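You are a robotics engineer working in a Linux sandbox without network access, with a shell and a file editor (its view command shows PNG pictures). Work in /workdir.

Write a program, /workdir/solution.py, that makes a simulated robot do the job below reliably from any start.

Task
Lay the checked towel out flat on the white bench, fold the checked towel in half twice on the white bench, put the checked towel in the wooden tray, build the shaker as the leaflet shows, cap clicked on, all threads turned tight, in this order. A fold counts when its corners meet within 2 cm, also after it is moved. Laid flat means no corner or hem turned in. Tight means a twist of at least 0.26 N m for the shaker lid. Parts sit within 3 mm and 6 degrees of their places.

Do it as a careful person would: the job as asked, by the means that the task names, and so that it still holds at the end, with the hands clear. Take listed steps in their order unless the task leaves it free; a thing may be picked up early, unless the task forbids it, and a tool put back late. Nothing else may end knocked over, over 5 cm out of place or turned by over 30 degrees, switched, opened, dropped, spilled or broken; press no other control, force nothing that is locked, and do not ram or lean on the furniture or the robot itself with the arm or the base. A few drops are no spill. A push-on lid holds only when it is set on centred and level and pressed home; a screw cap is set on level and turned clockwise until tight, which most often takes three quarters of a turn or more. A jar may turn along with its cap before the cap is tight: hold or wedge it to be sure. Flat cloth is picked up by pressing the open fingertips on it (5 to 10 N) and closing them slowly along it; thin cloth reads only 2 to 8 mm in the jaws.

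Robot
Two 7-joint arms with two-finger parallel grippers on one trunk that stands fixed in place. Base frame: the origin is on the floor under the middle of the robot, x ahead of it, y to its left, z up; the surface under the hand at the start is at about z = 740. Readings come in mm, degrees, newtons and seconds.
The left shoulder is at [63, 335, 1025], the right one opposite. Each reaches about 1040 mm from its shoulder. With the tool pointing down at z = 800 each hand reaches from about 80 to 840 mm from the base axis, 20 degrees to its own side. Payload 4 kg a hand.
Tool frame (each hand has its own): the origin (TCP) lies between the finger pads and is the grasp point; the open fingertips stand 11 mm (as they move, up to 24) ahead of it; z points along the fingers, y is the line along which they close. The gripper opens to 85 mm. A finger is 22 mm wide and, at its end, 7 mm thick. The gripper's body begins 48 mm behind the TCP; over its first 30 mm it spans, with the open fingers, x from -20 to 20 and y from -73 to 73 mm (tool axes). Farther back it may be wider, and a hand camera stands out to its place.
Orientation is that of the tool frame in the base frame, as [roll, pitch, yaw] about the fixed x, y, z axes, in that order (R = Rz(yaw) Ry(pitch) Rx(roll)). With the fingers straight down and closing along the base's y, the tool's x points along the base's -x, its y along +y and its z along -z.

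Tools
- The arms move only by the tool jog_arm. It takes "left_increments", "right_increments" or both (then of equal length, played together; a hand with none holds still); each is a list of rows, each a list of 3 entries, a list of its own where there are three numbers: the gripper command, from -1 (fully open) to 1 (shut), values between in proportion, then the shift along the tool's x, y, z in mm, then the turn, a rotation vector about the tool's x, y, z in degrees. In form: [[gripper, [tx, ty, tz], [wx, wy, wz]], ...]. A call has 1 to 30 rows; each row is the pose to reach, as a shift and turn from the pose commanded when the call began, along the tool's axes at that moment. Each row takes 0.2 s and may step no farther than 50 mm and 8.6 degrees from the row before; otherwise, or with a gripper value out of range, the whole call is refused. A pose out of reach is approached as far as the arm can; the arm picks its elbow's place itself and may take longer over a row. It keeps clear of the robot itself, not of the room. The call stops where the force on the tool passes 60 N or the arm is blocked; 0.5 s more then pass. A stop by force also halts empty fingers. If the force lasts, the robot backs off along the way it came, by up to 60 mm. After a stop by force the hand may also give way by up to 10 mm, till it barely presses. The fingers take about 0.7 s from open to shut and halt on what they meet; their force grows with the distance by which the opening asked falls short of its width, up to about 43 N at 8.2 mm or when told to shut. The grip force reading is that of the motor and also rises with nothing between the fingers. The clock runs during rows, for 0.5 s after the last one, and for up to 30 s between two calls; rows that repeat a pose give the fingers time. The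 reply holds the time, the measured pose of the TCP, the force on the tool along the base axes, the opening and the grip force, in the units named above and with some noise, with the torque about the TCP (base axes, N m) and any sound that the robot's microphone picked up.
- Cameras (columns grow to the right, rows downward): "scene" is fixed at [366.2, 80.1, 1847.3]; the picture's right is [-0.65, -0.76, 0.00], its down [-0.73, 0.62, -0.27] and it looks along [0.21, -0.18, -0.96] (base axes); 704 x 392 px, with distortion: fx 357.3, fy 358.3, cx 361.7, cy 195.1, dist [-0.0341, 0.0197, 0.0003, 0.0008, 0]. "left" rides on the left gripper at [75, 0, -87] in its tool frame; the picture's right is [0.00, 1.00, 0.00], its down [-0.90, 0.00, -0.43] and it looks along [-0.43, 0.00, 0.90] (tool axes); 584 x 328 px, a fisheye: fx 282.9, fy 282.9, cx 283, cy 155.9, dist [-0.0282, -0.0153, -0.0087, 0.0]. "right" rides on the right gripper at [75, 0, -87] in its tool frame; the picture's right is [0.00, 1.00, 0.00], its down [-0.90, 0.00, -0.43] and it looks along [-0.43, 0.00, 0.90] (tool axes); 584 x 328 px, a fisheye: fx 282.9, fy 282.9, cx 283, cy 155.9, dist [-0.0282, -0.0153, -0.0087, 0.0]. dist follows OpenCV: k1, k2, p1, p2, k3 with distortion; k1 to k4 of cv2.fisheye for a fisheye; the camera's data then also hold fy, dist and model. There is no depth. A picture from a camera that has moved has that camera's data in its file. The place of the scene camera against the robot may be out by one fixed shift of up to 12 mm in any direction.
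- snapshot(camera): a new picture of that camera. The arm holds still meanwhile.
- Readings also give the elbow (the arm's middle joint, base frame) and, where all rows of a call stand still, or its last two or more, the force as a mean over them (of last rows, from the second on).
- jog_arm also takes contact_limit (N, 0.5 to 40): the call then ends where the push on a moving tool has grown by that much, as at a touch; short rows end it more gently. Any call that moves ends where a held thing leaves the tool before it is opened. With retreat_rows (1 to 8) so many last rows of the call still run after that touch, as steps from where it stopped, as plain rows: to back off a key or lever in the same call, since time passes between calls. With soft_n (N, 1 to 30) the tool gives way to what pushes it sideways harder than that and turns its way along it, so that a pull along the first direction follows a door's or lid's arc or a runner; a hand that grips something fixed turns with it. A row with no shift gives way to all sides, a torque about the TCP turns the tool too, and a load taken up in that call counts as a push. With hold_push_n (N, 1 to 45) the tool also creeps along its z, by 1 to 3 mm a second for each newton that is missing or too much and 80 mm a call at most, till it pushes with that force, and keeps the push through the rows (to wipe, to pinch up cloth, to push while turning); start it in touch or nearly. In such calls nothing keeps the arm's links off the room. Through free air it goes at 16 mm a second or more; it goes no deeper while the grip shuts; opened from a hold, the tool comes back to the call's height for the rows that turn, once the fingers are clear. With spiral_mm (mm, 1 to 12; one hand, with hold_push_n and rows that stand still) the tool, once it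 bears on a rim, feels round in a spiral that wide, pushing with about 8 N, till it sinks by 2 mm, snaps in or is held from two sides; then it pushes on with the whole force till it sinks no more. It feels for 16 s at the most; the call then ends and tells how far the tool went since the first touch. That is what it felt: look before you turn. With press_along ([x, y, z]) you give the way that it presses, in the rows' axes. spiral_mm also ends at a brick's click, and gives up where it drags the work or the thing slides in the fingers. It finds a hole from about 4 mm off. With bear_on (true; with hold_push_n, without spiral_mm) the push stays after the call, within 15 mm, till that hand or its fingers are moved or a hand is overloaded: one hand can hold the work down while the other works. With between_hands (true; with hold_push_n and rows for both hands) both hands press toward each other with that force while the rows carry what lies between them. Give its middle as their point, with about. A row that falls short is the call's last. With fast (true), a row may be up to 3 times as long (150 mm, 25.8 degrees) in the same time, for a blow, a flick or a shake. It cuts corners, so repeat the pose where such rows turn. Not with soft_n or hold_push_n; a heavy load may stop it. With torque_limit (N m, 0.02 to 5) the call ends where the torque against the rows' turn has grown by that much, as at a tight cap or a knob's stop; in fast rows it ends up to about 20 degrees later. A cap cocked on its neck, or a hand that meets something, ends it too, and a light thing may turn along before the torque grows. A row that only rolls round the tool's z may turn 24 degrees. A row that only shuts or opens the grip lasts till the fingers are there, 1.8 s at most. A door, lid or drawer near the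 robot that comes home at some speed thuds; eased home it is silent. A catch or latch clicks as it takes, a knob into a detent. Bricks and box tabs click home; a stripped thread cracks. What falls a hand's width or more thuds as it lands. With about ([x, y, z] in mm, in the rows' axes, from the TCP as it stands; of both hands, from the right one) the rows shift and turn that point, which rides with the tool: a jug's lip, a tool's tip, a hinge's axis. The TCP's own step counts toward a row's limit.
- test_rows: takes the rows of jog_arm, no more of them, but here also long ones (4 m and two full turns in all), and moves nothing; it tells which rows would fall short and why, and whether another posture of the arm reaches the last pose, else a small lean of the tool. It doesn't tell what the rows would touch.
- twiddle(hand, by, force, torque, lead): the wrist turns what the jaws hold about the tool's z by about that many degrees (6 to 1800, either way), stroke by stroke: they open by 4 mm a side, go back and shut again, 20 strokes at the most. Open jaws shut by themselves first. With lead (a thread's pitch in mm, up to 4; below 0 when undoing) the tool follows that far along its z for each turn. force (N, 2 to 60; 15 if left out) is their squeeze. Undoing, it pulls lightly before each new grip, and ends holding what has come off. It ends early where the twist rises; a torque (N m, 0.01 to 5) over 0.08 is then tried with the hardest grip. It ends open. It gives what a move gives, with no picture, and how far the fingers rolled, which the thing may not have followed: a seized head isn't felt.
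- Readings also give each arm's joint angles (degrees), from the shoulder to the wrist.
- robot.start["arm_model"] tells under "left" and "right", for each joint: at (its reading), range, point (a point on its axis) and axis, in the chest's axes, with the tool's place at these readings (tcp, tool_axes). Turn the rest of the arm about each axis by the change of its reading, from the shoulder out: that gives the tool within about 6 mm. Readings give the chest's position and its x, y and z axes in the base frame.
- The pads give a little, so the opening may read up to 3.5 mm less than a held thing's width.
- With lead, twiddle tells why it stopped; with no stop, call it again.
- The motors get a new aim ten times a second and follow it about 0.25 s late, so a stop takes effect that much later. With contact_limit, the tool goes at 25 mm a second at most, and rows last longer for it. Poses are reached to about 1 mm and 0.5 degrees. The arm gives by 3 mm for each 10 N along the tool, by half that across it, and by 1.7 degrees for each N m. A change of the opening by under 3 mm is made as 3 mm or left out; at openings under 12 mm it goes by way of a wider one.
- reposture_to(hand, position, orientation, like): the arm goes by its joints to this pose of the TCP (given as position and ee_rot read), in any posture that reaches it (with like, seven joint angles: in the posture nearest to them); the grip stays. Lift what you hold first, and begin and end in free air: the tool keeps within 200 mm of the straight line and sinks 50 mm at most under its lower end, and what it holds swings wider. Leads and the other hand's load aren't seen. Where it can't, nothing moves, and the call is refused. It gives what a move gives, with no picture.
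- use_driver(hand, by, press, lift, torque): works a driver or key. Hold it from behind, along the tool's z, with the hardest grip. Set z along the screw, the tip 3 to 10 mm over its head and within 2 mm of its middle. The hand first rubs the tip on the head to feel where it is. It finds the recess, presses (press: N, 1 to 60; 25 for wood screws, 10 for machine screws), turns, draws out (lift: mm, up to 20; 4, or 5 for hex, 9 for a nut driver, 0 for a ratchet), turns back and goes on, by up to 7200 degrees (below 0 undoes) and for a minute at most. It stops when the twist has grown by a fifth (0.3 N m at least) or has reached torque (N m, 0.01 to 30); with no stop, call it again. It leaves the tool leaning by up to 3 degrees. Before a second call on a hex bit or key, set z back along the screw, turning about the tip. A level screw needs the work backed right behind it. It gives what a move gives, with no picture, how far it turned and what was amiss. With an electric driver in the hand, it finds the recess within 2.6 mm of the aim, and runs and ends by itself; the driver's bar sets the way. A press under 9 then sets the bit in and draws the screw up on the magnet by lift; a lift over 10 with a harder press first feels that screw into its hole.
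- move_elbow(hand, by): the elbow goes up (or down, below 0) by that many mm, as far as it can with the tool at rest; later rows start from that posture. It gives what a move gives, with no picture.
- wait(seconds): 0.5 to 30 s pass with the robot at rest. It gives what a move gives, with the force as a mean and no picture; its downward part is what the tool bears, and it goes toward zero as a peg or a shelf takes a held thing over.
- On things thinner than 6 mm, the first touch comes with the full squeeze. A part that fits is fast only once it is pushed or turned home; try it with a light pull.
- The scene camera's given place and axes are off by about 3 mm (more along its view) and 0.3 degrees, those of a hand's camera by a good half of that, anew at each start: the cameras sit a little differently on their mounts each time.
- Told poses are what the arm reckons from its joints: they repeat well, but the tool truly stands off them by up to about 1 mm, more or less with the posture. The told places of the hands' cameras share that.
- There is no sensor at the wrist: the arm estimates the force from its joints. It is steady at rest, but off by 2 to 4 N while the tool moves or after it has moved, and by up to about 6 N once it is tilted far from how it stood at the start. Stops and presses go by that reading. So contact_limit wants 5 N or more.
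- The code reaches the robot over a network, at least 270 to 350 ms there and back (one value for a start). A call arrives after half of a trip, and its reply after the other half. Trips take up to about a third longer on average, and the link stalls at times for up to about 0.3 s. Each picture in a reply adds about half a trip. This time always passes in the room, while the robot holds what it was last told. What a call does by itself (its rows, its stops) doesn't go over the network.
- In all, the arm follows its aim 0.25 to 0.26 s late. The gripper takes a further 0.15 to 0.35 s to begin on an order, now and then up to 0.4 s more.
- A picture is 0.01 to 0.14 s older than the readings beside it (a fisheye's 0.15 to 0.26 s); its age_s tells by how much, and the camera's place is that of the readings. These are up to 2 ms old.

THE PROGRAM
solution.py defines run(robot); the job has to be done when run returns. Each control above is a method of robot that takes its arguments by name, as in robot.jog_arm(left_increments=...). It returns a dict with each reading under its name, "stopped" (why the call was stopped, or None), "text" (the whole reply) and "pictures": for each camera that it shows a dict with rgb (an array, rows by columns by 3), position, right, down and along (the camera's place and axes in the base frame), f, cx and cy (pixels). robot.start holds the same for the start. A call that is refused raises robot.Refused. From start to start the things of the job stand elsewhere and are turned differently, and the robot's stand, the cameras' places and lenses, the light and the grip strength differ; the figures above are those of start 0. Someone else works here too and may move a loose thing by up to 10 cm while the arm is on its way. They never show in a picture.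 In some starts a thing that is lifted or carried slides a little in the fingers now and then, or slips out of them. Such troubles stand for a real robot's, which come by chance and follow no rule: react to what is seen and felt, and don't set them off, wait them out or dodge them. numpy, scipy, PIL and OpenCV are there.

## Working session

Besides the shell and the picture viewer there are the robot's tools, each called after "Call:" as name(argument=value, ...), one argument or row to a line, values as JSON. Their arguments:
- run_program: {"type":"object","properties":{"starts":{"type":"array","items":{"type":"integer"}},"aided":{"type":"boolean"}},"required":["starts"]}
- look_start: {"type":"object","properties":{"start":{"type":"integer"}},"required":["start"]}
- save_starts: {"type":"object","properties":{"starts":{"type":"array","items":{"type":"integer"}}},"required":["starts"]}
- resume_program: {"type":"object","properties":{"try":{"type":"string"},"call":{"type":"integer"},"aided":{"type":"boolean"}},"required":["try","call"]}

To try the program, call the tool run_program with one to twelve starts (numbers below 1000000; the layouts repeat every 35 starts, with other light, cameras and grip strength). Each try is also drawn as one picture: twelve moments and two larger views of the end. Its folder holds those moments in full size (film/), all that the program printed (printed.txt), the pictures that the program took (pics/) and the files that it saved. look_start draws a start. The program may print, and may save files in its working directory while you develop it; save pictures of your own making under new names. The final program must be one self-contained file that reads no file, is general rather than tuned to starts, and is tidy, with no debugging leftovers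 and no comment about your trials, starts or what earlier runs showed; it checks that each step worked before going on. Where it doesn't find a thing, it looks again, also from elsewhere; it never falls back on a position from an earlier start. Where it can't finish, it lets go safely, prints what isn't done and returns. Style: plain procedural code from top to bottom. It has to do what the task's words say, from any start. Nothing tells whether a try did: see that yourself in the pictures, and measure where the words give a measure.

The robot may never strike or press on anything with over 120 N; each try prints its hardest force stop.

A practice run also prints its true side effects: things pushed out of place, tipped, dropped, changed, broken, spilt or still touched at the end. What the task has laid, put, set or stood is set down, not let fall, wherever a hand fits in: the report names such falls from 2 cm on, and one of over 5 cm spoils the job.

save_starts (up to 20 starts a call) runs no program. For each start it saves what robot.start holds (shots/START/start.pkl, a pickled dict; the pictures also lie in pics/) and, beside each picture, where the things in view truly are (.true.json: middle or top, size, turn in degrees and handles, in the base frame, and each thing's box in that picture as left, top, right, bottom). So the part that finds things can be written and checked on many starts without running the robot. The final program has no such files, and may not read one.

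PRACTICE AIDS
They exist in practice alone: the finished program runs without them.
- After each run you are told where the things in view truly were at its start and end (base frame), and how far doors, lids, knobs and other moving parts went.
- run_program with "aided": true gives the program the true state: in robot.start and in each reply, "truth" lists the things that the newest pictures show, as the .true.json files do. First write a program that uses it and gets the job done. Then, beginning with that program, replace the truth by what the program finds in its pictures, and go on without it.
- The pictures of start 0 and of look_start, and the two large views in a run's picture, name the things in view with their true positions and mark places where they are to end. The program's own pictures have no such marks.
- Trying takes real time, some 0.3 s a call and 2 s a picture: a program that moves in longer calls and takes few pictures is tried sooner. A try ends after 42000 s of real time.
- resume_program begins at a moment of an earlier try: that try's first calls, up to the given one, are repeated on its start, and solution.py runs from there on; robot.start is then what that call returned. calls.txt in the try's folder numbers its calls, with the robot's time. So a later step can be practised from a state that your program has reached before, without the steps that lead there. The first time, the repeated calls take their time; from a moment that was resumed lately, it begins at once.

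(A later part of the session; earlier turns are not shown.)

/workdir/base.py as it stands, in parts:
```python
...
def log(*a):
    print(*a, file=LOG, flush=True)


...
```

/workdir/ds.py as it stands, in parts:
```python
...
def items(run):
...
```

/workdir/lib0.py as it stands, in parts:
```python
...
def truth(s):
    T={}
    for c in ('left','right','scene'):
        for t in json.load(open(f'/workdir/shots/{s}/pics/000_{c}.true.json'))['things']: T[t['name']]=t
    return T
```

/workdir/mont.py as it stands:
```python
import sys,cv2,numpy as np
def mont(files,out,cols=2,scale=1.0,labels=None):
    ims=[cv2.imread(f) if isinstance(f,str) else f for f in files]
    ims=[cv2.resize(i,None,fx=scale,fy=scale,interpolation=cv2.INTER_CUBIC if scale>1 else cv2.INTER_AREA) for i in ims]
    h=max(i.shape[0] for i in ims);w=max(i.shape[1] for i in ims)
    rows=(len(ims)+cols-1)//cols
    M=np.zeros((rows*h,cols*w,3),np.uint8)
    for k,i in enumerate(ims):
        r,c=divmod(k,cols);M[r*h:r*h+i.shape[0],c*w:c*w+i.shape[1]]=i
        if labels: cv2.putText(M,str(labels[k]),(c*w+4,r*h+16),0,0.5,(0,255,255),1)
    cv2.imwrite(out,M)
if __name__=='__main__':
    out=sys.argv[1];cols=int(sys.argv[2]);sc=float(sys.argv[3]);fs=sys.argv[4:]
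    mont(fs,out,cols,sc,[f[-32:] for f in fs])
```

View /tmp/m.png

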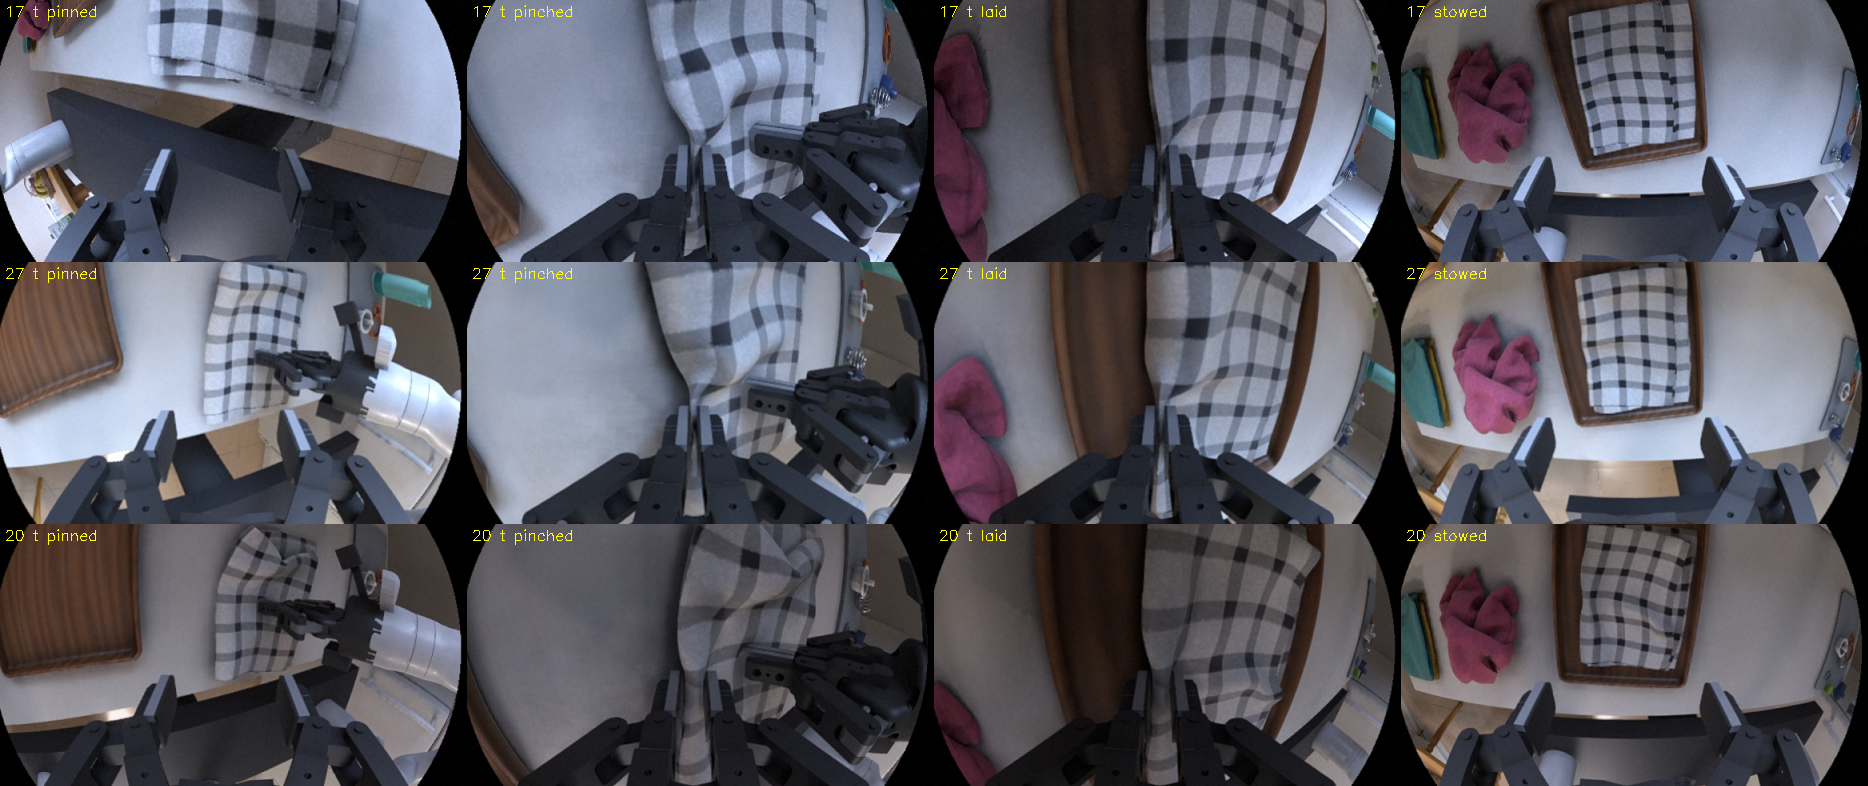

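```bash
cd /workdir; sed -n '/^def stow/,/^def main/p' t20.py | cut -c1-220; python3 sm2.py runs/026_start* | grep -E "==|  f2 A|  t |stowed" | cut -c1-130 | grep -B1 -A4 "f2 A" | grep -v "^--"; python3 sm2.py runs/028_start* | grep -E "  f2 A|stowed" | cut -c1-130
```

```text
def stow(o, v, T, c0, e, n, edge):
    t = tru('linen tray', S['robot'].start)
    tc = np.array(t['top'][:2]); a = heading(t['yaw'] + 90)[:2]
    S['psi'] = 0
    if v['how'] == 'spine':
        sp = c0 + e * 118 + n * 157
        press('right', sp - n * v['back'], 25, 12, keep=True)
        under_grip('left', sp, -n, side_pose('left', np.r_[sp, 750], -v['L']), v['b'], 0, 54, 16)
        tw('t pinched', 'left')
        move('right', pos('right') + [0, 0, 30], step=15); move('right', pos('right') + [0, -150, 150])
        d = np.array([-a[1], a[0]]); end = tc + d * (82 - v['b']); t0 = tip('left')[:2]
        AIM['left'] = (0, (-v['L'], 0, 0))
        def bez(s, _):
            k = np.linalg.norm(end - t0) / 3
            q = (1 - s) ** 3 * t0 + 3 * s * (1 - s) ** 2 * (t0 + [0, k * 0.5]) + 3 * s * s * (1 - s) * (end - d * k * 1.8) + s ** 3 * end
            return np.r_[q, 750 + 62 * min(1, s * 6, (1 - s) * 5 + 0.12)]
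        sweep({'left': bez}, 24, {'left': t['yaw'] + 90}, {'left': (-15, 0, 0)})
        way = d
    else:
        hem = T[:, 0].min()
        if v['how'] == 'push':
            p = c0 + e * 226 + n * 78
            dist = hem - (edge - 26)
            at = lambda x, z: (*tip_pose('right', np.array([x, p[1], z]), 0, Z0, 70), 70)
            play({'right': [at(p[0] + 28, 800), at(p[0] + 28, 770), at(p[0] + 28, 750), at(p[0] + 28, 742), at(p[0] + 28, 742)] + [at(x, 742) for x in np.linspace(p[0] + 28, p[0] + 11 - dist, 12)] + [at(p[0] + 11 - dist,
            T = tw('t pushed', 'right')[:, :2]
            hem = T[:, 0].min()
        y = T[:, 1].mean() + v['gy']
        room = edge - hem - 3
        log('   >> room', room)
        if room < 3: raise RuntimeError('no overhang')
        if v['back']: press('right', np.array([hem + v['back'], y - 15]), 20, 10, keep=True)
        else: move('right', pos('right') + [30, -150, 100])
        r = rotv([0, -v['L'], 0]) @ down(-90)
        move('left', np.array([edge + 10, y + 60, 880]), r, 80)
        under_grip('left', np.array([hem, y]), np.array([1., 0]), r, v['b'], room, 80, 8)
        tw('t pinched', 'left')
        if v['back']: move('right', pos('right') + [0, 0, 30], step=15); move('right', pos('right') + [30, -190, 150])
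        AIM['left'] = (-90, (0, -v['L'], 0))
        t0 = tip('left')
        sweep({'left': trail([t0[0] + 170, t0[1], 1005], 0.8)}, 14, bases={'left': Z0})
        way = -a if tc[0] > 520 else a
        sweep({'left': straight(np.r_[tc - way * 112, 1005])}, 14, {'left': t['yaw']})
        tw('t hang', 'scene')
        sweep({'left': straight(np.r_[tc - way * 112, 975])}, 3)
        sweep({'left': trail(np.r_[tc + way * (113 - v['b']), 757], 1.3)}, 18, bases={'left': (0, 15 * way[0], 0)})
    tw('t laid', 'left')
    t, r = tip('left'), rot('left')
    side = np.sign(r[:2, 1] @ way)
    play({'left': [by_finger(t + np.r_[way, 0] * min(10, g * 0.5), r, g, -side) for g in (13, 13, 20, 26, 26)] + [by_finger(t + np.r_[way * (10 + 3 * k), 9 * k], r, 26, -side) for k in range(1, 7)]})
    q = np.r_[tc + [0, 40], 990]
    move('left', q, lean('left', q, -90), 85)
    tw('stowed', 'left')


def towel(robot):
    S1 = (44, 34, 2, 0.5)
    V = lambda bite, h, lean, over, wipe, press, pin, up, how, hem2, back, L, b, gy: dict(hem=(20, 46), un=0, hang=28, sc=S1, inl=22, zl=758, leanl=15, bite=bite, h=h, lean=lean, over=over, wipe=wipe, press=press, pin=pi
    P0, P1, P3 = (), (205,), (205, 120, 35)
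    v = {0: V(27, 0.75, 40, (0, 4), 14, P0, 1, 1, 'push', 15, 75, 33, 22, 78), 9: V(27, 0.75, 40, (0, 4), 14, P3, 1, 1, 'push', 15, 0, 33, 22, 55), 24: V(27, 0.75, 40, (0, 4), 0, P1, 1, 4, 'push', 15, 75, 30, 22, 55),
         1: V(27, 0.65, 40, (0, 4), 14, P3, 1, 4, 'push', 15, 0, 33, 24, 78), 12: V(27, 0.75, 30, (0, 4), 0, P0, 0, 4, 'edge', -12, 75, 33, 22, 78), 7: V(27, 0.65, 40, (0, 4), 14, P3, 1, 1, 'edge', -12, 75, 38, 24, 55),
         27: V(27, 0.85, 40, (0, 4), 14, P1, 1, 1, 'edge', -16, 75, 33, 22, 55), 14: V(27, 0.75, 40, (0, 4), 0, P3, 0, 4, 'edge', -12, 65, 33, 24, 78), 2: V(27, 0.75, 40, (0, 4), 14, P3, 1, 1, 'push', 15, 75, 33, 22, 78)
         20: V(27, 0.75, 40, (0, 4), 14, P3, 1, 1, 'spine', 30, 75, 35, 26, 0), 11: V(27, 0.65, 40, (0, 4), 14, P0, 1, 1, 'spine', 20, 75, 28, 26, 0), 17: V(27, 0.75, 40, (0, 4), 0, P1, 1, 4, 'spine', 30, 80, 35, 34, 0)}
    o = np.array(tru('white bench')['top'][:2])
    T, edge = unfold(o, v)
    T = fold1(o, v, T, edge)
    stow(o, v, *fold2(o, v, T, edge), edge)


def main(robot):
== 26_start0 flat 1.0 286 315 454 444; f1 AD 1,8 BC 1,14 [ scoop 2.3 ] [ corner 1.3 ]
   f2 A-C 22,34,11 D-C 106,70,-3 B-C -1,6 max 127 [ corner 2.3 ]
   t pinched A-C 25,33,13 D-C 112,59,0 B-C -1,9 max 126
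   t laid A-C -33,-109,-28 D-C 49,-105,-28 B-C 68,-70 max 119
   stowed A-C -33,-109,-29 D-C 48,-105,-29 B-C 68,-70 max 119
== 26_start1 flat 1.0 297 315 449 441; f1 AD 0,5 BC 0,13 [ scoop 4.9 ]
== 6_start11 flat 1.0 296 315 448 457; f1 AD 3,10 BC 1,12 [ scoop 2.5 ] [ corner 2.5 ]
   f2 A-C -6,-1,9 D-C -7,-42,-4 B-C -1,-1 max 43 [ corner 3.2 ]
   t pinched A-C -6,-1,8 D-C -7,-44,-2 B-C -1,-1 max 44
   t laid A-C -7,2,18 D-C 1,-43,-2 B-C -1,-4 max 49
   stowed A-C -7,2,19 D-C 1,-43,-2 B-C -1,-4 max 50
== 6_start12 flat 0.94 289 314 426 422; f1 AD 3,5 BC 0,11 [ scoop 1.9 ] [ corner 2.3 ]
   f2 A-C 9,-11,19 D-C 6,-17,11 B-C 7,6 max 27 [ corner 0.0 ]
   t pinched A-C 4,-19,9 D-C 7,-17,9 B-C 6,7 max 28
== 6_start14 flat 1.0 302 315 456 435; f1 AD 3,7 BC 0,8 [ scoop 6.4 ] [ corner 2.4 ]
   f2 A-C -7,-28,-10 D-C 2,-43,-13 B-C -1,3 max 47
   t pinched A-C -6,-26,-12 D-C 5,-41,-17 B-C 1,3 max 46
== 6_start17 flat 1.0 308 315 456 453; f1 AD 4,9 BC 0,10 [ scoop 2.1 ]
== 26_start2 flat 1.0 309 315 456 452; f1 AD 0,9 BC -1,8 [ scoop 7.6 ]
== 6_start20 flat 0.99 296 315 447 439; f1 AD -1,6 BC 2,16 [ scoop 2.0 ]
== 6_start24 flat 0.99 292 313 438 444; f1 AD 3,8 BC 1,14 [ scoop 1.7 ] [ corner 2.5 ]
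   f2 A-C 12,9,29 D-C -2,-9,0 B-C -1,6 max 36 [ corner 0.0 ]
   t pinched A-C 3,9,9 D-C -2,-9,1 B-C -2,5 max 20
== 6_start27 flat 1.0 302 316 456 451; f1 AD 1,4 BC 0,11 [ scoop 2.6 ]
== 26_start7 flat 0.97 296 314 415 437; f1 AD 3,9 BC -1,14 [ scoop 2.1 ] [ corner 2.5 ]
   f2 A-C 10,1,23 D-C 6,-8,15 B-C 12,3 max 28 [ corner 0.0 ]
   t pinched A-C 8,-2,25 D-C 5,-9,14 B-C 17,2 max 38
== 26_start9 flat 0.98 310 313 444 448; f1 AD 7,9 BC -1,10 [ scoop 2.0 ] [ corner 1.6 ]
   f2 A-C 177,212,-1 D-C 18,47,4 B-C 2,-10 max 282 [ corner 1.2 ]
   t pinched A-C 179,210,0 D-C 19,47,5 B-C 1,-11 max 283
   t laid A-C 20,272,13 D-C -22,10,1 B-C 93,283 max 298
   stowed A-C 19,274,11 D-C -22,10,1 B-C 89,286 max 299
```

```bash
cd /workdir; grep -h ">>" runs/011_start24/log.txt runs/027_start*/log.txt | grep -v "alpha" | sed 's/[0-9.-]\+/N/g' | cut -c1-210 | sort | uniq -c | sort -rn | head -30; echo; tail -32 runs/011_start24/log.txt | cut -c1-200 | sed 's/ M \[.*\] gap/ gap/; s/ q \[.*\] el/ el/'
```

```text
      9     >> the right tool went since the first touch: [N, N, N]
      7     >> heard: thud
      6     >> the right upper arm leant on something, up to N N
      5     >> strokes: N
      5     >> fingers rolled: N
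      2     >> right hand out of reach, approached as far as the arm can: row N
      1    >> weak [(N, N)]
      1     >> left hand out of reach, approached as far as the arm can: row N
      1     >> heard: thud, thud
      1     >> heard: snap

    >> strokes: 6
   AT shaker lid [622.0, -70.0, 893.0] 1 -179.0 [874.0, 913.0]
88 t 261.1 w1726 r [621.8, -69.5, 899.8] [-179.8, 0.3, -8.4] F [1.0, 1.9, -1.2] gap 73.9 0.0 el [350, -198, 1300] the twist at the wrist rose to th
88 t 261.1 w1726 l [620.3, -49.8, 813.7] [-178.6, 60.2, 96.6] F [0.1, 0.0, -3.5] gap 56.3 30.6 el [427, 278, 1225] the twist at the wrist rose to 
    >> fingers rolled: 2.0
    >> strokes: 2
   AT shaker lid [623.0, -71.0, 893.0] 0 172.0 [874.0, 912.0]
90 t 263.2 w1742 r [621.4, -70.4, 989.8] [-179.8, 0.3, -8.4] F [1.2, 2.0, -2.1] gap 80.1 0.1 el [338, -204, 1314] 
91 snap right
   AT spout cap [680.0, -467.0, 750.0] 0 -64.0 [740.0, 760.0]
93 t 266.9 w1766 r [679.8, -467.0, 960.2] [-179.9, -0.1, 0.2] F [0.4, 2.2, -0.3] gap 45.1 0.0 el [373, -404, 1297] 
   AT spout cap [680.0, -467.0, 750.0] 0 -64.0 [740.0, 760.0]
95 t 269.5 w1781 r [679.8, -467.3, 809.5] [179.9, -0.1, 0.1] F [1.5, 0.4, 0.2] gap 44.8 0.0 el [402, -410, 1256] 
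96 t 271.2 w1791 r [679.7, -467.0, 768.7] [179.9, -0.1, 0.1] F [1.3, 1.2, -1.5] gap 44.8 0.0 el [414, -412, 1238] 
97 t 272.9 w1801 r [679.7, -467.0, 769.2] [179.9, -0.1, 0.1] F [1.3, 1.1, -1.3] gap 26.3 34.7 el [413, -412, 1238] 
98 t 274.8 w1812 r [680.0, -467.3, 960.9] [179.9, -0.1, 0.0] F [1.2, 0.2, -1.3] gap 26.3 34.9 el [373, -403, 1297] 
99 snap right
100 t 279.2 w1842 r [623.0, -70.1, 974.4] [179.9, 0.1, -0.1] F [1.8, 0.9, 0.3] gap 26.3 35.1 el [342, -206, 1312] 
101 snap right
   AT shaker lid [623.0, -71.0, 893.0] 0 172.0 [874.0, 912.0]
103 t 281.8 w1862 r [624.6, -69.2, 947.2] [-179.9, 0.1, 0.0] F [-0.6, 1.1, -0.1] gap 26.3 34.9 el [346, -204, 1307] 
104 t 284.1 w1874 r [624.2, -69.3, 940.6] [-179.9, 0.2, 0.0] F [1.8, 1.9, 0.9] gap 26.3 35.0 el [347, -204, 1306] stopped in row 7 (right hand): the
105 t 288.7 w1906 r [622.6, -70.4, 919.7] [179.9, 0.0, 0.1] F [1.1, 0.4, 2.7] gap 26.3 35.4 el [348, -203, 1305] stopped in row 5 (right hand): it 
    >> the right tool went since the first touch: [-2.2, -1.2, -21.1]
    >> heard: snap
   AT spout cap [623.0, -71.0, 906.0] 0 -67.0 [896.0, 916.0]
107 t 290.8 w1917 r [622.7, -70.2, 919.7] [179.9, 0.0, 0.1] F [2.3, 0.3, 1.7] gap 45.6 0.1 el [348, -203, 1304] 
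108 t 292.3 w1923 r [622.6, -70.4, 999.5] [180.0, -0.1, 0.1] F [1.4, 1.4, -1.3] gap 45.1 0.2 el [339, -207, 1315] 
   AT spout cap [623.0, -70.0, 906.0] 0 -67.0 [896.0, 916.0]
110 t 294.5 w1931 l [620.5, -49.5, 813.6] [-178.7, 60.3, 96.6] F [0.2, -0.4, -2.1] gap 85.1 0.0 el [427, 279, 1225] 
111 t 296.7 w1935 l [612.7, 45.3, 867.8] [-178.7, 60.3, 96.6] F [-0.6, -0.6, -1.5] gap 85.1 0.1 el [400, 334, 1272] 
112 snap left
```

```bash
cd /workdir; for r in runs/027_start*; do grep -l "SEAT spout" $r/log.txt; done; tail -22 runs/027_start13/log.txt | cut -c1-260 | sed 's/ M \[.*\] gap/ gap/; s/ q \[.*\] el/ el/'; python3 - <<'E'
from lib0 import truth
T=truth(0)
for k in('shaker bottle','strainer','carry ring','shaker lid','spout cap','wire mixing ball','grey draining board'): print({a:b for a,b in T[k].items() if a!='box'})
E
```

```text
runs/027_start18/log.txt
runs/027_start21/log.txt
runs/027_start8/log.txt
72 t 146.9 w587 r [631.7, -365.1, 786.4] [179.6, -0.2, 0.2] F [-2.0, -1.6, 0.0] gap 24.4 0.0 el [383, -501, 1233] 
73 t 148.3 w590 r [631.8, -365.1, 786.6] [179.6, -0.3, 0.2] F [-1.8, -1.4, 0.1] gap 0.0 31.3 el [383, -501, 1233] 
   GOT strainer 0.0 [ 0.8       -0.1        0.6087726] [-1.8 -1.4  0.1]
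74 t 152.1 w601 r [531.2, -110.2, 942.3] [-180.0, 0.2, 0.0] F [-1.6, -1.5, 1.3] gap 0.0 32.0 el [352, -357, 1327] 
Traceback (most recent call last):
  File "solution.py", line 166, in run
    main(robot)
    ~~~~^^^^^^^
  File "solution.py", line 749, in main
    towel(robot) if which(robot) in (0, 9, 24, 1, 12, 7, 27, 14, 2, 20, 11, 17) else shaker_only(robot)
                                                                                     ~~~~~~~~~~~^^^^^^^
  File "solution.py", line 914, in shaker_only
    shaker(o)
    ~~~~~~^^^
  File "solution.py", line 877, in shaker
    bring(W + off[:2], 896 + off[2], r, 910 + off[2]); snap('right'); sink('right', 864 + off[2]); log('   SEAT', name, pos('right')[2] - off[2]); away(name)
    ~~~~~^^^^^^^^^^^^^^^^^^^^^^^^^^^^^^^^^^^^^^^^^^^^
  File "solution.py", line 808, in bring
    if gap('right') < 3: raise RuntimeError('slipped')
                         ^^^^^^^^^^^^^^^^^^^^^^^^^^^^^
RuntimeError: slipped

{'name': 'shaker bottle', 'centre': [656.0, -438.0, 823.0], 'size': [58.0, 58.0, 150.0], 'yaw': -16.0, 'tilt': 0, 'foot_top_z': [748.0, 898.0]}
{'name': 'strainer', 'centre': [531.0, -323.0, 767.0], 'size': [52.0, 49.0, 39.0], 'yaw': -88.0, 'tilt': 0, 'foot_top_z': [748.0, 787.0]}
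{'name': 'carry ring', 'centre': [533.0, -407.0, 752.0], 'size': [60.0, 87.0, 8.0], 'yaw': -88.0, 'tilt': 0, 'foot_top_z': [748.0, 756.0]}
{'name': 'shaker lid', 'centre': [409.0, -460.0, 764.0], 'size': [60.0, 60.0, 38.0], 'yaw': -154.0, 'tilt': 10, 'foot_top_z': [738.0, 789.0]}
{'name': 'spout cap', 'centre': [663.0, -356.0, 758.0], 'size': [27.0, 27.0, 20.0], 'yaw': 114.0, 'tilt': 0, 'foot_top_z': [748.0, 768.0]}
{'name': 'wire mixing ball', 'centre': [441.0, -326.0, 768.0], 'size': [38.0, 38.0, 38.0], 'yaw': -88.0, 'tilt': 0, 'foot_top_z': [749.0, 787.0]}
{'name': 'grey draining board', 'centre': [533.0, -365.0, 746.0], 'size': [160.0, 270.0, 13.0], 'yaw': -88.0, 'tilt': 0, 'foot_top_z': [740.0, 753.0]}
```

```bash
cd /workdir; for s in 18 21 8; do echo == $s; grep -B3 -A12 "SEAT spout" runs/027_start$s/log.txt | head -18 | cut -c1-420 | sed 's/ M \[.*\] gap/ gap/; s/ q \[.*\] el \[[^]]*\]//; s/ w[0-9]* / /'; grep -A5 "SEAT shaker lid" runs/027_start$s/log.txt | grep "AT sh" | head -3;  grep "AT shaker lid" runs/027_start$s/log.txt | tail -1; done; grep -h "^105 " runs/011_start24/log.txt | sed 's/.*\] //' ; ls runs/027_start8; cat runs/027_start8/printed.txt | head
```

```text
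== 18
93 t 257.0 r [580.7, -59.5, 949.7] [179.8, -0.2, -0.1] F [-0.1, 0.1, 0.5] gap 26.6 33.0 
94 snap right
95 t 260.8 r [581.0, -59.0, 927.6] [-179.8, -0.3, -0.1] F [-0.5, 1.5, 1.8] gap 26.6 32.8 stopped in row 11 (right hand): the force on the tool changed by as much as was asked; the commanded pose now lies on the row's line, as far along as the tool got
   SEAT spout cap 898.1641957619102
96 t 278.2 r [581.5, -53.4, 928.0] [179.5, -0.2, -0.4] F [-3.5, -4.8, 9.5] gap 26.6 33.0 
    >> the right tool went since the first touch: [0.9, 5.7, 0.4]
   SEAT spout cap 898.5641957619101
   AT 97 spout cap [582.0, -54.0, 908.0] 1 -91.0 [898.0, 918.0] True
98 t 280.9 r [582.0, -53.5, 927.9] [179.4, -0.1, -0.5] F [-0.5, 0.4, 0.2] gap 40.0 0.1 
99 t 282.3 r [580.2, -56.5, 984.9] [179.9, -0.4, 0.0] F [0.3, 1.4, -1.6] gap 40.0 0.0 
   AT 100 spout cap [581.0, -56.0, 908.0] 1 -90.0 [897.0, 918.0] True
101 t 284.4 l [580.3, -54.2, 803.7] [-179.4, 60.1, 95.4] F [-0.2, 1.8, 1.3] gap 85.3 0.1 
102 t 285.8 l [572.7, 41.1, 859.0] [-179.5, 60.1, 95.5] F [-0.1, 1.4, 2.5] gap 85.3 0.0 
103 snap left
   SEAT shaker lid 894.0339918004125
   SEAT shaker lid 884.0339918004125
   SEAT shaker lid 884.0339918004125
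== 21
97 t 286.0 r [579.2, -159.4, 949.2] [179.8, -0.1, 0.1] F [-0.3, 1.5, 0.4] gap 26.7 29.8 
98 snap right
99 t 289.7 r [580.1, -159.8, 926.5] [179.8, -0.3, 0.1] F [0.8, 0.4, 5.6] gap 26.7 29.9 
   SEAT spout cap 897.0641957619101
100 t 306.8 r [584.5, -160.9, 926.9] [-179.7, 0.3, 0.4] F [-8.1, 5.3, 6.8] gap 26.7 30.1 
    >> the right tool went since the first touch: [4.7, -1.1, 0.3]
   SEAT spout cap 897.4641957619101
   AT 101 spout cap [585.0, -161.0, 908.0] 1 -177.0 [897.0, 918.0] True
102 t 310.1 r [583.0, -160.4, 926.9] [-179.6, 0.5, 0.5] F [-0.4, 1.7, -1.8] gap 40.5 0.1 
103 t 311.6 r [584.2, -164.0, 986.2] [179.8, -0.1, 0.2] F [0.3, 1.4, -1.5] gap 40.5 0.0 
   AT 104 spout cap [582.0, -160.0, 907.0] 0 -176.0 [897.0, 918.0] True
105 t 313.9 l [580.1, -154.2, 803.7] [-179.4, 60.8, 95.7] F [1.3, -2.9, -0.9] gap 85.2 0.0 
106 t 315.6 l [571.7, -58.1, 857.3] [-179.4, 60.8, 95.7] F [2.1, -2.0, -0.7] gap 85.2 0.1 
107 snap left
   SEAT shaker lid 891.2339918004126
   SEAT shaker lid 881.9339918004125
   SEAT shaker lid 881.9339918004125
== 8
122 t 304.4 r [579.7, -108.1, 949.3] [179.8, -0.3, 0.0] F [1.8, -1.3, 1.2] gap 26.9 31.7 
123 snap right
124 t 308.2 r [579.5, -108.5, 926.2] [179.8, -0.3, 0.0] F [0.9, -2.0, 3.2] gap 26.9 31.4 stopped in row 11 (right hand): the force on the tool changed by as much as was asked; the commanded pose now lies on the row's line, as far along as the tool got
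   SEAT spout cap 896.7641957619102
125 t 325.6 r [579.1, -114.1, 926.8] [-179.6, -0.8, 0.0] F [3.4, 4.5, 6.5] gap 26.9 31.9 
    >> the right tool went since the first touch: [-1.1, -5.6, 0.7]
   SEAT spout cap 897.3641957619101
   AT 126 spout cap [579.0, -114.0, 908.0] 1 -10.0 [898.0, 918.0] True
127 t 328.5 r [579.2, -113.4, 926.6] [-179.6, -0.8, 0.0] F [2.1, -0.2, 0.0] gap 39.5 0.1 
128 t 330.0 r [578.7, -112.8, 984.3] [-179.9, -0.3, 0.1] F [0.4, -0.4, 0.3] gap 39.5 0.1 
   AT 129 spout cap [580.0, -111.0, 908.0] 1 -9.0 [897.0, 918.0] True
130 t 332.2 l [578.9, -103.1, 803.4] [179.8, 60.0, 94.9] F [-0.4, 0.4, -0.4] gap 85.1 0.1 
131 t 333.6 l [570.8, -7.7, 858.8] [179.7, 60.0, 95.0] F [-1.0, -1.3, -0.2] gap 85.1 0.1 
132 snap left
   SEAT shaker lid 883.1339918004126
   SEAT shaker lid 883.1339918004126
stopped in row 5 (right hand): it sank and bears again, or is held from two sides; the commanded pose is now the measured one
calls.txt
film
film.png
log.txt
pics
printed.txt
solution.py
```

```bash
cd /workdir; cat runs/0[12]*/log.txt | grep -o "el \[.*\] .*" | sed 's/el \[[^]]*\] //; s/[0-9.]\+/N/g; s/(left hand)\|(right hand)//' | cut -c1-130 | sort | uniq -c | sort -rn | head -20; cat > /tmp/q2.py <<'E'
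import sys,glob,re,json,numpy as np
sys.path.insert(0,'/workdir')
from lib0 import truth
pts=[]
for run in sorted(glob.glob('runs/0[012]*_start*')):
    s=int(run.split('start')[-1])%35;o=np.array(truth(s)['white bench']['top'][:2]);e=prev=None
    try: L=open(run+'/log.txt').read().split('\n')
    except: continue
    for k,l in enumerate(L):
        m=re.match(r'\d+ t \S+ w\d+ r (\[.*?\]) .* el (\[.*?\])',l)
        if m:
            prev=e;e=np.array(json.loads(m[2]));hit='leant' in L[k+1] or 'leant' in L[min(k+2,len(L)-1)] and ' l [' in L[k+1]
            if hit: print(run[5:],'HIT o',o,'el',e,'rel',e[:2]-o,'prev',prev,'tcp',m[1],L[k+1].strip()[3:70])
            else: pts.append([*(e[:2]-o),e[2],*o])
P=np.array(pts)
for x in range(-650,-150,50):
    q=P[(P[:,0]>=x)&(P[:,0]<x+50)]
    if len(q): print(x,len(q),q[q[:,1].argsort()[:3]].astype(int).tolist())
E
python3 /tmp/q2.py
```

```text
  12746 
     41 stopped in row N : the force on the tool changed by as much as was asked; the commanded pose now lies on the row's line, as far al
     27 stopped in row N : the held thing left the tool; the commanded pose is now the measured one
      8 the twist at the wrist rose to the torque asked for
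      8 stopped in row N : the arm was blocked (upper arm on something outside); the commanded pose is now the measured one
      7 stopped in row N : the force on the tool passed its limit at N N (the readings are from after the stop) (hand on the other arm); t
      6 stopped : the arm was blocked (forearm on something outside); the commanded pose is now the measured one
      5 stopped in row N : the arm was blocked; the commanded pose is now the measured one
      5 stopped in row N : it sank and bears again, or is held from two sides; the commanded pose is now the measured one
      4 stopped in row N : the arm was blocked (hand on the other arm); the commanded pose is now the measured one
      2 the jaws are shut, and hold nothing
      2 the grip shut on nothing
      2 stopped in row N : the force on the tool passed its limit at N N (the readings are from after the stop); the commanded pose is now
      2 stopped in row N : the force on the tool changed by as much as was asked (hand on the other arm); the commanded pose now lies on t
      2 stopped : the arm was blocked (upper arm on something outside); the commanded pose is now the measured one
      1 stopped in row N : the arm was blocked (upper arm on the other arm); the commanded pose is now the measured one
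      1 stopped in row N : the arm was blocked (forearm on something outside); the commanded pose is now the measured one
      1 stopped : the arm was blocked; the commanded pose is now the measured one
009_start118 HIT o [630. 210.] el [ 206 -538 1360] rel [-424. -748.] prev None tcp [438.0, -311.7, 1063.2] the right forearm leant on something, up to 66 N
009_start48 HIT o [630. 210.] el [ 209 -536 1360] rel [-421. -746.] prev None tcp [436.2, -309.5, 1135.3] the right forearm leant on something, up to 86 N
010_start48 HIT o [630. 210.] el [ 206 -537 1361] rel [-424. -747.] prev None tcp [434.9, -322.5, 1137.2] the right forearm leant on something, up to 31 N
010_start48 HIT o [630. 210.] el [ 213 -528 1363] rel [-417. -738.] prev [ 206 -537 1361] tcp [437.9, -306.9, 1140.7] the right forearm leant on something, up to 63 N
010_start48 HIT o [630. 210.] el [ 211 -536 1359] rel [-419. -746.] prev [ 213 -528 1363] tcp [432.1, -302.9, 1155.4] the right forearm leant on something, up to 70 N
010_start48 HIT o [630. 210.] el [ 198 -528 1370] rel [-432. -738.] prev [ 211 -536 1359] tcp [435.4, -302.8, 1149.5] the right forearm leant on something, up to 59 N
010_start48 HIT o [630. 210.] el [ 251 -597 1288] rel [-379. -807.] prev [ 438 -496 1107] tcp [433.6, -268.3, 1168.6] the right forearm leant on something, up to 63 N
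010_start48 HIT o [630. 210.] el [ 248 -594 1293] rel [-382. -804.] prev [ 251 -597 1288] tcp [423.2, -257.7, 1183.2] the right forearm leant on something, up to 68 N
010_start48 HIT o [630. 210.] el [ 251 -589 1296] rel [-379. -799.] prev [ 248 -594 1293] tcp [411.5, -246.0, 1194.9] the right forearm leant on something, up to 69 N
011_start1 HIT o [730. 210.] el [ 151 -470 1411] rel [-579. -680.] prev [ 126 -476 1414] tcp [426.6, -332.4, 1035.7] the right upper arm leant on something, up to 36 N
011_start1 HIT o [730. 210.] el [ 161 -460 1412] rel [-569. -670.] prev [ 151 -470 1411] tcp [452.8, -339.8, 1041.1] the right upper arm leant on something, up to 77 N
011_start1 HIT o [730. 210.] el [ 168 -449 1414] rel [-562. -659.] prev [ 161 -460 1412] tcp [467.3, -342.3, 1034.7] the right upper arm leant on something, up to 55 N
011_start1 HIT o [730. 210.] el [ 186 -451 1408] rel [-544. -661.] prev [ 165 -445 1416] tcp [484.3, -340.2, 1034.3] the right upper arm leant on something, up to 34 N
011_start1 HIT o [730. 210.] el [ 191 -449 1407] rel [-539. -659.] prev [ 186 -451 1408] tcp [497.1, -341.4, 1037.7] the right upper arm leant on something, up to 55 N
011_start1 HIT o [730. 210.] el [ 195 -447 1406] rel [-535. -657.] prev [ 191 -449 1407] tcp [504.4, -342.1, 1037.4] the right upper arm leant on something, up to 36 N
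011_start1 HIT o [730. 210.] el [ 199 -448 1404] rel [-531. -658.] prev [ 195 -447 1406] tcp [504.8, -343.3, 1013.7] the right upper arm leant on something, up to 40 N
011_start1 HIT o [730. 210.] el [ 199 -448 1404] rel [-531. -658.] prev [ 199 -448 1404] tcp [504.9, -342.4, 1012.8] the right upper arm leant on something, up to 47 N
011_start1 HIT o [730. 210.] el [ 195 -447 1406] rel [-535. -657.] prev [ 199 -448 1404] tcp [506.7, -343.9, 1036.6] the right upper arm leant on something, up to 52 N
011_start1 HIT o [730. 210.] el [ 233 -375 1406] rel [-497. -585.] prev [ 195 -447 1406] tcp [500.6, -260.3, 1213.2] the right upper arm leant on something, up to 14 N
011_start13 HIT o [630. 210.] el [ 112 -450 1425] rel [-518. -660.] prev [ 100 -400 1438] tcp [397.2, -327.3, 1055.8] the right upper arm leant on something, up to 46 N
011_start13 HIT o [630. 210.] el [ 114 -448 1425] rel [-516. -658.] prev [ 112 -450 1425] tcp [402.1, -329.0, 1053.8] the right upper arm leant on something, up to 59 N
011_start13 HIT o [630. 210.] el [ 141 -455 1419] rel [-489. -665.] prev [ 114 -448 1425] tcp [429.5, -318.6, 1044.5] the right upper arm leant on something, up to 61 N
011_start13 HIT o [630. 210.] el [ 423 -423 1215] rel [-207. -633.] prev [ 141 -455 1419] tcp [652.1, -255.7, 767.6] the right upper arm leant on something, up to 37 N
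014_start27 HIT o [730. 260.] el [ 254 -397 1392] rel [-476. -657.] prev [ 220 -363 1412] tcp [556.0, -259.8, 1021.9] the right upper arm leant on something, up to 10 N
027_start13 HIT o [630. 210.] el [ 156 -464 1412] rel [-474. -674.] prev [ 285 -457 1357] tcp [370.2, -315.5, 926.9] the right upper arm leant on something, up to 23 N
027_start13 HIT o [630. 210.] el [ 156 -464 1412] rel [-474. -674.] prev [ 156 -464 1412] tcp [370.2, -315.6, 927.1] the right upper arm leant on something, up to 15 N
027_start13 HIT o [630. 210.] el [ 337 -354 1341] rel [-293. -564.] prev [ 156 -464 1412] tcp [531.1, -111.6, 990.0] the right upper arm leant on something, up to 12 N
027_start29 HIT o [730. 260.] el [ 232 -390 1404] rel [-498. -650.] prev [ 353 -277 1322] tcp [456.4, -233.3, 941.9] the right upper arm leant on something, up to 37 N
027_start29 HIT o [730. 260.] el [ 239 -386 1401] rel [-491. -646.] prev [ 232 -390 1404] tcp [447.4, -245.3, 901.7] the right upper arm leant on something, up to 83 N
027_start29 HIT o [730. 260.] el [ 220 -385 1410] rel [-510. -645.] prev [ 239 -386 1401] tcp [445.7, -233.4, 936.6] the right upper arm leant on something, up to 63 N
029_start11 HIT o [630. 110.] el [ 423 -536 1084] rel [-207. -646.] prev [ 311 -350 1362] tcp [488.5, -185.0, 828.7] the right upper arm leant on something, up to 65 N
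-650 113 [[-604, -686, 1414, 730, 210], [-628, -609, 1438, 730, 210], [-643, -592, 1436, 630, 210]]
-600 150 [[-554, -663, 1411, 730, 210], [-554, -663, 1410, 730, 210], [-565, -655, 1416, 730, 210]]
-550 270 [[-510, -623, 1412, 730, 260], [-525, -622, 1435, 630, 210], [-530, -620, 1420, 730, 260]]
-500 477 [[-485, -654, 1421, 630, 210], [-491, -646, 1401, 730, 260], [-476, -630, 1387, 730, 210]]
-450 1232 [[-414, -652, 1374, 680, 210], [-418, -645, 1357, 730, 260], [-420, -643, 1359, 730, 260]]
-400 806 [[-386, -793, 1211, 580, 110], [-363, -653, 1306, 730, 260], [-363, -653, 1306, 730, 260]]
-350 1247 [[-344, -790, 1089, 630, 110], [-302, -755, 1104, 630, 110], [-323, -706, 1273, 680, 210]]
-300 1414 [[-252, -713, 982, 630, 110], [-286, -701, 1290, 630, 210], [-260, -698, 1262, 630, 210]]
-250 447 [[-238, -774, 1135, 630, 210], [-218, -770, 1051, 630, 210], [-218, -769, 1051, 630, 210]]
-200 54 [[-189, -719, 1017, 630, 210], [-189, -719, 1017, 630, 210], [-186, -710, 1052, 630, 210]]
```

```bash
cd /workdir; for r in runs/026_start*; do grep -qE "TW t pushed" $r/log.txt && { echo $r; grep -E "TW (f2|t pushed|t pinched|t hang|t laid) [0-9]|room" $r/log.txt; }; done; python3 - <<'E'
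from ds import *
fs=[];lab=[]
for s in (0,9,24):
    I=items('runs/026_start%d'%s)
    for d in I:
        if d['tag'] in('f2','t pushed'): fs.append(d['f']);lab.append('%d %s'%(s,d['tag']))
for s in (20,24,27):
    I=items('runs/029_start%d'%s)
    for k,d in enumerate(I):
        if d['tag'] in('f2 laid',): fs+=[d['f'],I[k+1]['f']];lab+=['%d %s'%(s,d['tag'])]*2
mont(fs,'/tmp/m.png',4,0.75,lab)
E
```

```text
runs/026_start0
   TW f2 80 [[389, -104, 757], [366, -132, 746], [367, -138, 746], [473, -68, 743]] 0.24 776.0
   TW t pushed 82 [[339, -96, 758], [314, -122, 743], [315, -129, 743], [423, -64, 743]] 0.24 777.0
   >> room 13.0
   TW t pinched 90 [[334, -90, 755], [308, -114, 742], [309, -123, 742], [421, -64, 742]] 0.24 777.0
   TW t hang 95 [[629, 270, 938], [724, 272, 866], [713, 312, 899], [663, 250, 892]] 0.14 1013.0
   TW t laid 98 [[506, 212, 747], [607, 251, 764], [539, 321, 775], [588, 216, 747]] 0.22 837.0
runs/026_start24
   TW f2 83 [[268, -153, 769], [255, -156, 739], [256, -162, 740], [254, -171, 740]] 0.27 793.0
   TW t pushed 85 [[268, -153, 769], [255, -156, 739], [256, -162, 740], [254, -171, 740]] 0.27 793.0
   >> room 23.0
   TW t pinched 93 [[268, -153, 751], [263, -157, 741], [265, -162, 742], [263, -171, 743]] 0.27 793.0
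runs/026_start9
   TW f2 89 [[478, 2, 741], [303, -220, 742], [301, -210, 742], [319, -163, 746]] 0.31 792.0
   TW t pushed 91 [[440, -3, 741], [260, -223, 741], [259, -212, 741], [277, -165, 746]] 0.3 792.0
   >> room 18.0
   TW t pinched 98 [[437, -2, 741], [259, -223, 741], [258, -212, 741], [277, -165, 746]] 0.31 792.0
   TW t hang 101 [[299, 182, 846], [351, 152, 901], [399, -131, 743], [368, -123, 744]] 0.26 1012.0
   TW t laid 104 [[406, 143, 755], [479, 154, 757], [386, -129, 742], [364, -119, 743]] 0.31 807.0
```

View /tmp/m.png

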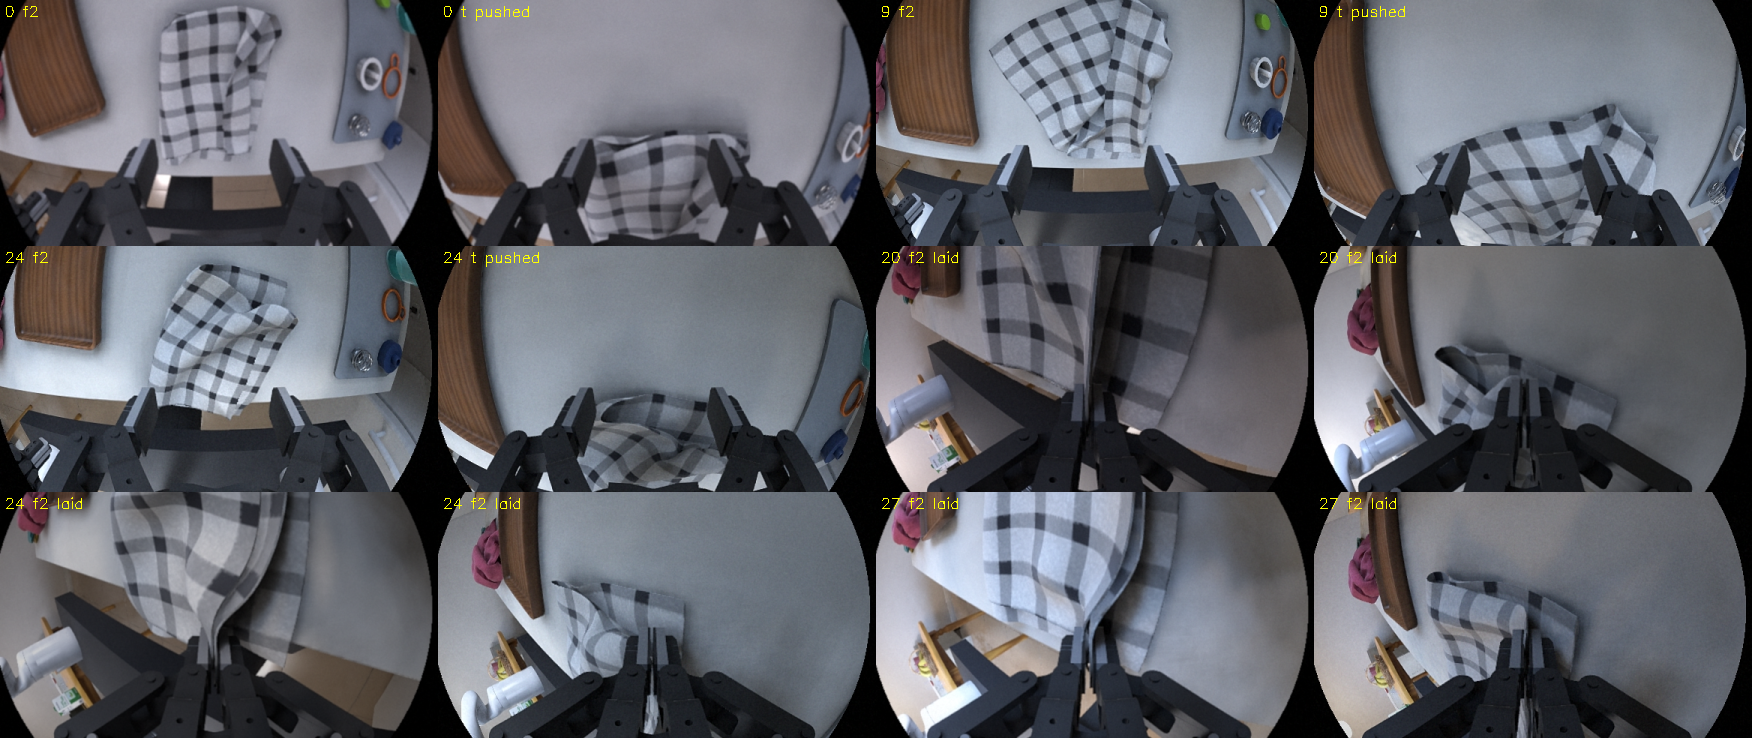

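```bash
cd /workdir; sed -n '/^def stow/,/^def main/p' t18.py | cut -c1-200 | head -24; for r in runs/02[345]_start*; do python3 sm2.py $r | grep -E "  f2 A|  t pinched|stowed" | sed 's/max [0-9]*//; s/B-C \(-\?[0-9]*,-\?[0-9]*\)//' | tr -d '\n' | grep stowed | sed "s|^|${r:5:3}_${r##*start}|" | cut -c1-170; done
```

```text
def stow(o, v, T, c):
    t = tru('linen tray', S['shot']) or tru('linen tray', S['robot'].start)
    mask, pts = towel_mask(S['pics'], c, 750)
    x = c[0] + v['sx']
    ys = [pts[i, np.flatnonzero(mask[i])[-1], 1] for i in range(mask.shape[0]) if mask[i].any() and abs(pts[i, 0, 0] - x) < 30]
    sp = np.array([x, np.median(ys)]); log('   >> spine', sp, c)
    for k in range(2):
        if scoop('left', sp - [0, 10 * k], 0, np.array([0, -1.]), v['in2'] + 18, v['in2'], v['th2'], 6): break
        let_go(['left'], 50, 40)
    tw('t pinched', 'left')
    d = heading(t['yaw'] + 180)[:2]; tc = np.array(t['top'][:2]); yaw = t['yaw'] + 90
    end = tc + d * (tip('left')[1] - c[1] + 5) + heading(yaw)[:2] * v['sx']
    t0 = tip('left')[:2]
    def bez(s, _):
        k = np.linalg.norm(end - t0) / 3
        q = (1 - s) ** 3 * t0 + 3 * s * (1 - s) ** 2 * (t0 + [0, k * 0.5]) + 3 * s * s * (1 - s) * (end - d * k * 1.8) + s ** 3 * end
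        return np.r_[q, 748 + (v['z'] - 748) * min(1, s * 6, (1 - s) * 5 + 0.2)]
    sweep({'left': lambda s, t: bez(s / 2, t)}, 12, {'left': yaw}, {'left': Z0})
    tw('t half', 'left')
    sweep({'left': lambda s, t: bez(0.5 + s / 2, t)}, 12)
    tw('t laid', 'left')
    t, r = tip('left'), rot('left')
    play({'left': [by_finger(t + np.r_[d, 0] * g * 0.7, r, g, 1) for g in (13, 13, 22, 31, 40, 40)]})
    move('left', pos('left') + 60 * UP, step=15)
023_0   f2 A-C 3,-33,4 D-C 10,-43,-1   [ scoop [(4.0, ]   t pinched A-C 18,-26,5 D-C 22,-38,1     stowed A-C 29,-7,3 D-C 39,-18,-2  
023_1   f2 A-C 9,61,16 D-C 11,75,6   [ scoop [(3.8, ]   t pinched A-C 14,65,17 D-C 16,76,7     stowed A-C 14,67,11 D-C 19,74,9  
023_27   f2 A-C 39,138,18 D-C 61,139,21   [ scoop [(7.7, ]   t pinched A-C 56,117,25 D-C 81,129,33     stowed A-C 37,135,20 D-C 57,140,16  
023_9   f2 A-C 20,22,4 D-C 21,28,12   [ scoop [(3.1, ]   t pinched A-C 20,33,4 D-C 19,42,10     stowed A-C 14,20,7 D-C 23,-29,-2  
024_0   f2 A-C 2,61,16 D-C -5,-9,2   [ scoop 3.6 ]   t pinched A-C -2,80,24 D-C -5,-7,2     stowed A-C -24,24,3 D-C -4,-5,1  
024_1   f2 A-C -5,-7,135 D-C -13,-9,136   [ scoop 2.1 ]   t pinched A-C -11,23,173 D-C -11,-5,161     stowed A-C 158,-34,28 D-C 121,-39,60  
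024_11   f2 A-C 22,5,60 D-C 6,0,28   [ scoop 2.8 ]   t pinched A-C 15,73,7 D-C 15,16,12     stowed A-C 7,83,4 D-C 7,27,-3  
024_12   f2 A-C -13,-20,8 D-C -8,-32,-6   [ scoop 3.4 ]   t pinched A-C -18,-11,3 D-C -6,-34,-4     stowed A-C -2,6,27 D-C -3,-11,18  
024_17   f2 A-C 1,-1,10 D-C -5,-4,5   [ scoop 3.3 ]   t pinched A-C -7,7,7 D-C -6,-3,2     stowed A-C -11,6,7 D-C -5,-3,2  
024_20   f2 A-C 7,10,194 D-C 2,2,184   [ scoop 2.0 ]   t pinched A-C 21,10,193 D-C 5,-12,181     stowed A-C 143,32,90 D-C 101,-65,106  
024_24   f2 A-C -4,-1,12 D-C -3,-7,1   [ scoop 3.9 ]   t pinched A-C -12,27,6 D-C -1,-7,1     stowed A-C -9,47,13 D-C -1,-3,2  
024_27   f2 A-C 0,57,20 D-C 6,46,30   [ scoop 5.1 ]   t pinched A-C -3,74,25 D-C 1,49,28     stowed A-C -10,87,16 D-C -8,-2,3  
024_5   f2 A-C -15,9,24 D-C -16,-12,12   [ scoop 2.0 ]   t pinched A-C -16,7,24 D-C -16,-15,8     stowed A-C -3,-58,5 D-C -2,-45,7  
024_7   f2 A-C 1,-2,10 D-C -5,-35,-10   [ scoop 2.1 ]   t pinched A-C -1,-2,8 D-C -5,-35,-9     stowed A-C -3,7,17 D-C -16,-34,8  
024_9   f2 A-C -10,-4,4 D-C -4,-31,0   [ scoop 2.0 ]   t pinched A-C -9,-4,3 D-C -2,-32,0     stowed A-C -16,10,2 D-C -8,-30,20  
025_0   f2 A-C 91,161,46 D-C 88,144,48   [ scoop 2.1 ]   t pinched A-C 106,142,73 D-C 94,140,64     stowed A-C 66,-3,0 D-C 161,241,29  
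025_11   f2 A-C -1,-39,76 D-C -7,-60,59   [ scoop 2.8 ]   t pinched A-C 0,-44,66 D-C -1,-63,58     stowed A-C 41,-37,-19 D-C 38,-55,-26  
025_14   f2 A-C 1,-26,58 D-C 1,-44,51   [ scoop 3.2 ]   t pinched A-C 4,-20,60 D-C 11,-44,61     stowed A-C 37,1,14 D-C 57,-22,17  
025_2   f2 A-C 9,-14,61 D-C 1,-26,48   [ scoop 2.5 ]   t pinched A-C 13,-13,61 D-C 5,-27,49     stowed A-C 50,2,4 D-C 47,-21,0  
025_20   f2 A-C -3,-6,47 D-C 0,-12,41   [ scoop 2.0 ]   t pinched A-C -2,-2,39 D-C 3,-11,36     stowed A-C 26,10,3 D-C 30,-9,1  
025_24   f2 A-C -4,-16,27 D-C 4,-43,17   [ scoop 12.9 ]   t pinched A-C 4,-17,26 D-C 6,-44,20     stowed A-C 18,3,5 D-C 27,-37,-4  
025_27   f2 A-C -7,-49,60 D-C -9,-48,53   [ scoop 3.5 ]   t pinched A-C 2,-42,61 D-C 3,-48,56     stowed A-C 51,-17,3 D-C 64,-28,-2  
025_7   f2 A-C 5,11,63 D-C 2,-32,70   [ scoop 2.1 ]   t pinched A-C 5,-1,63 D-C 4,-30,66     stowed A-C 47,-4,4 D-C 47,-36,6  
```

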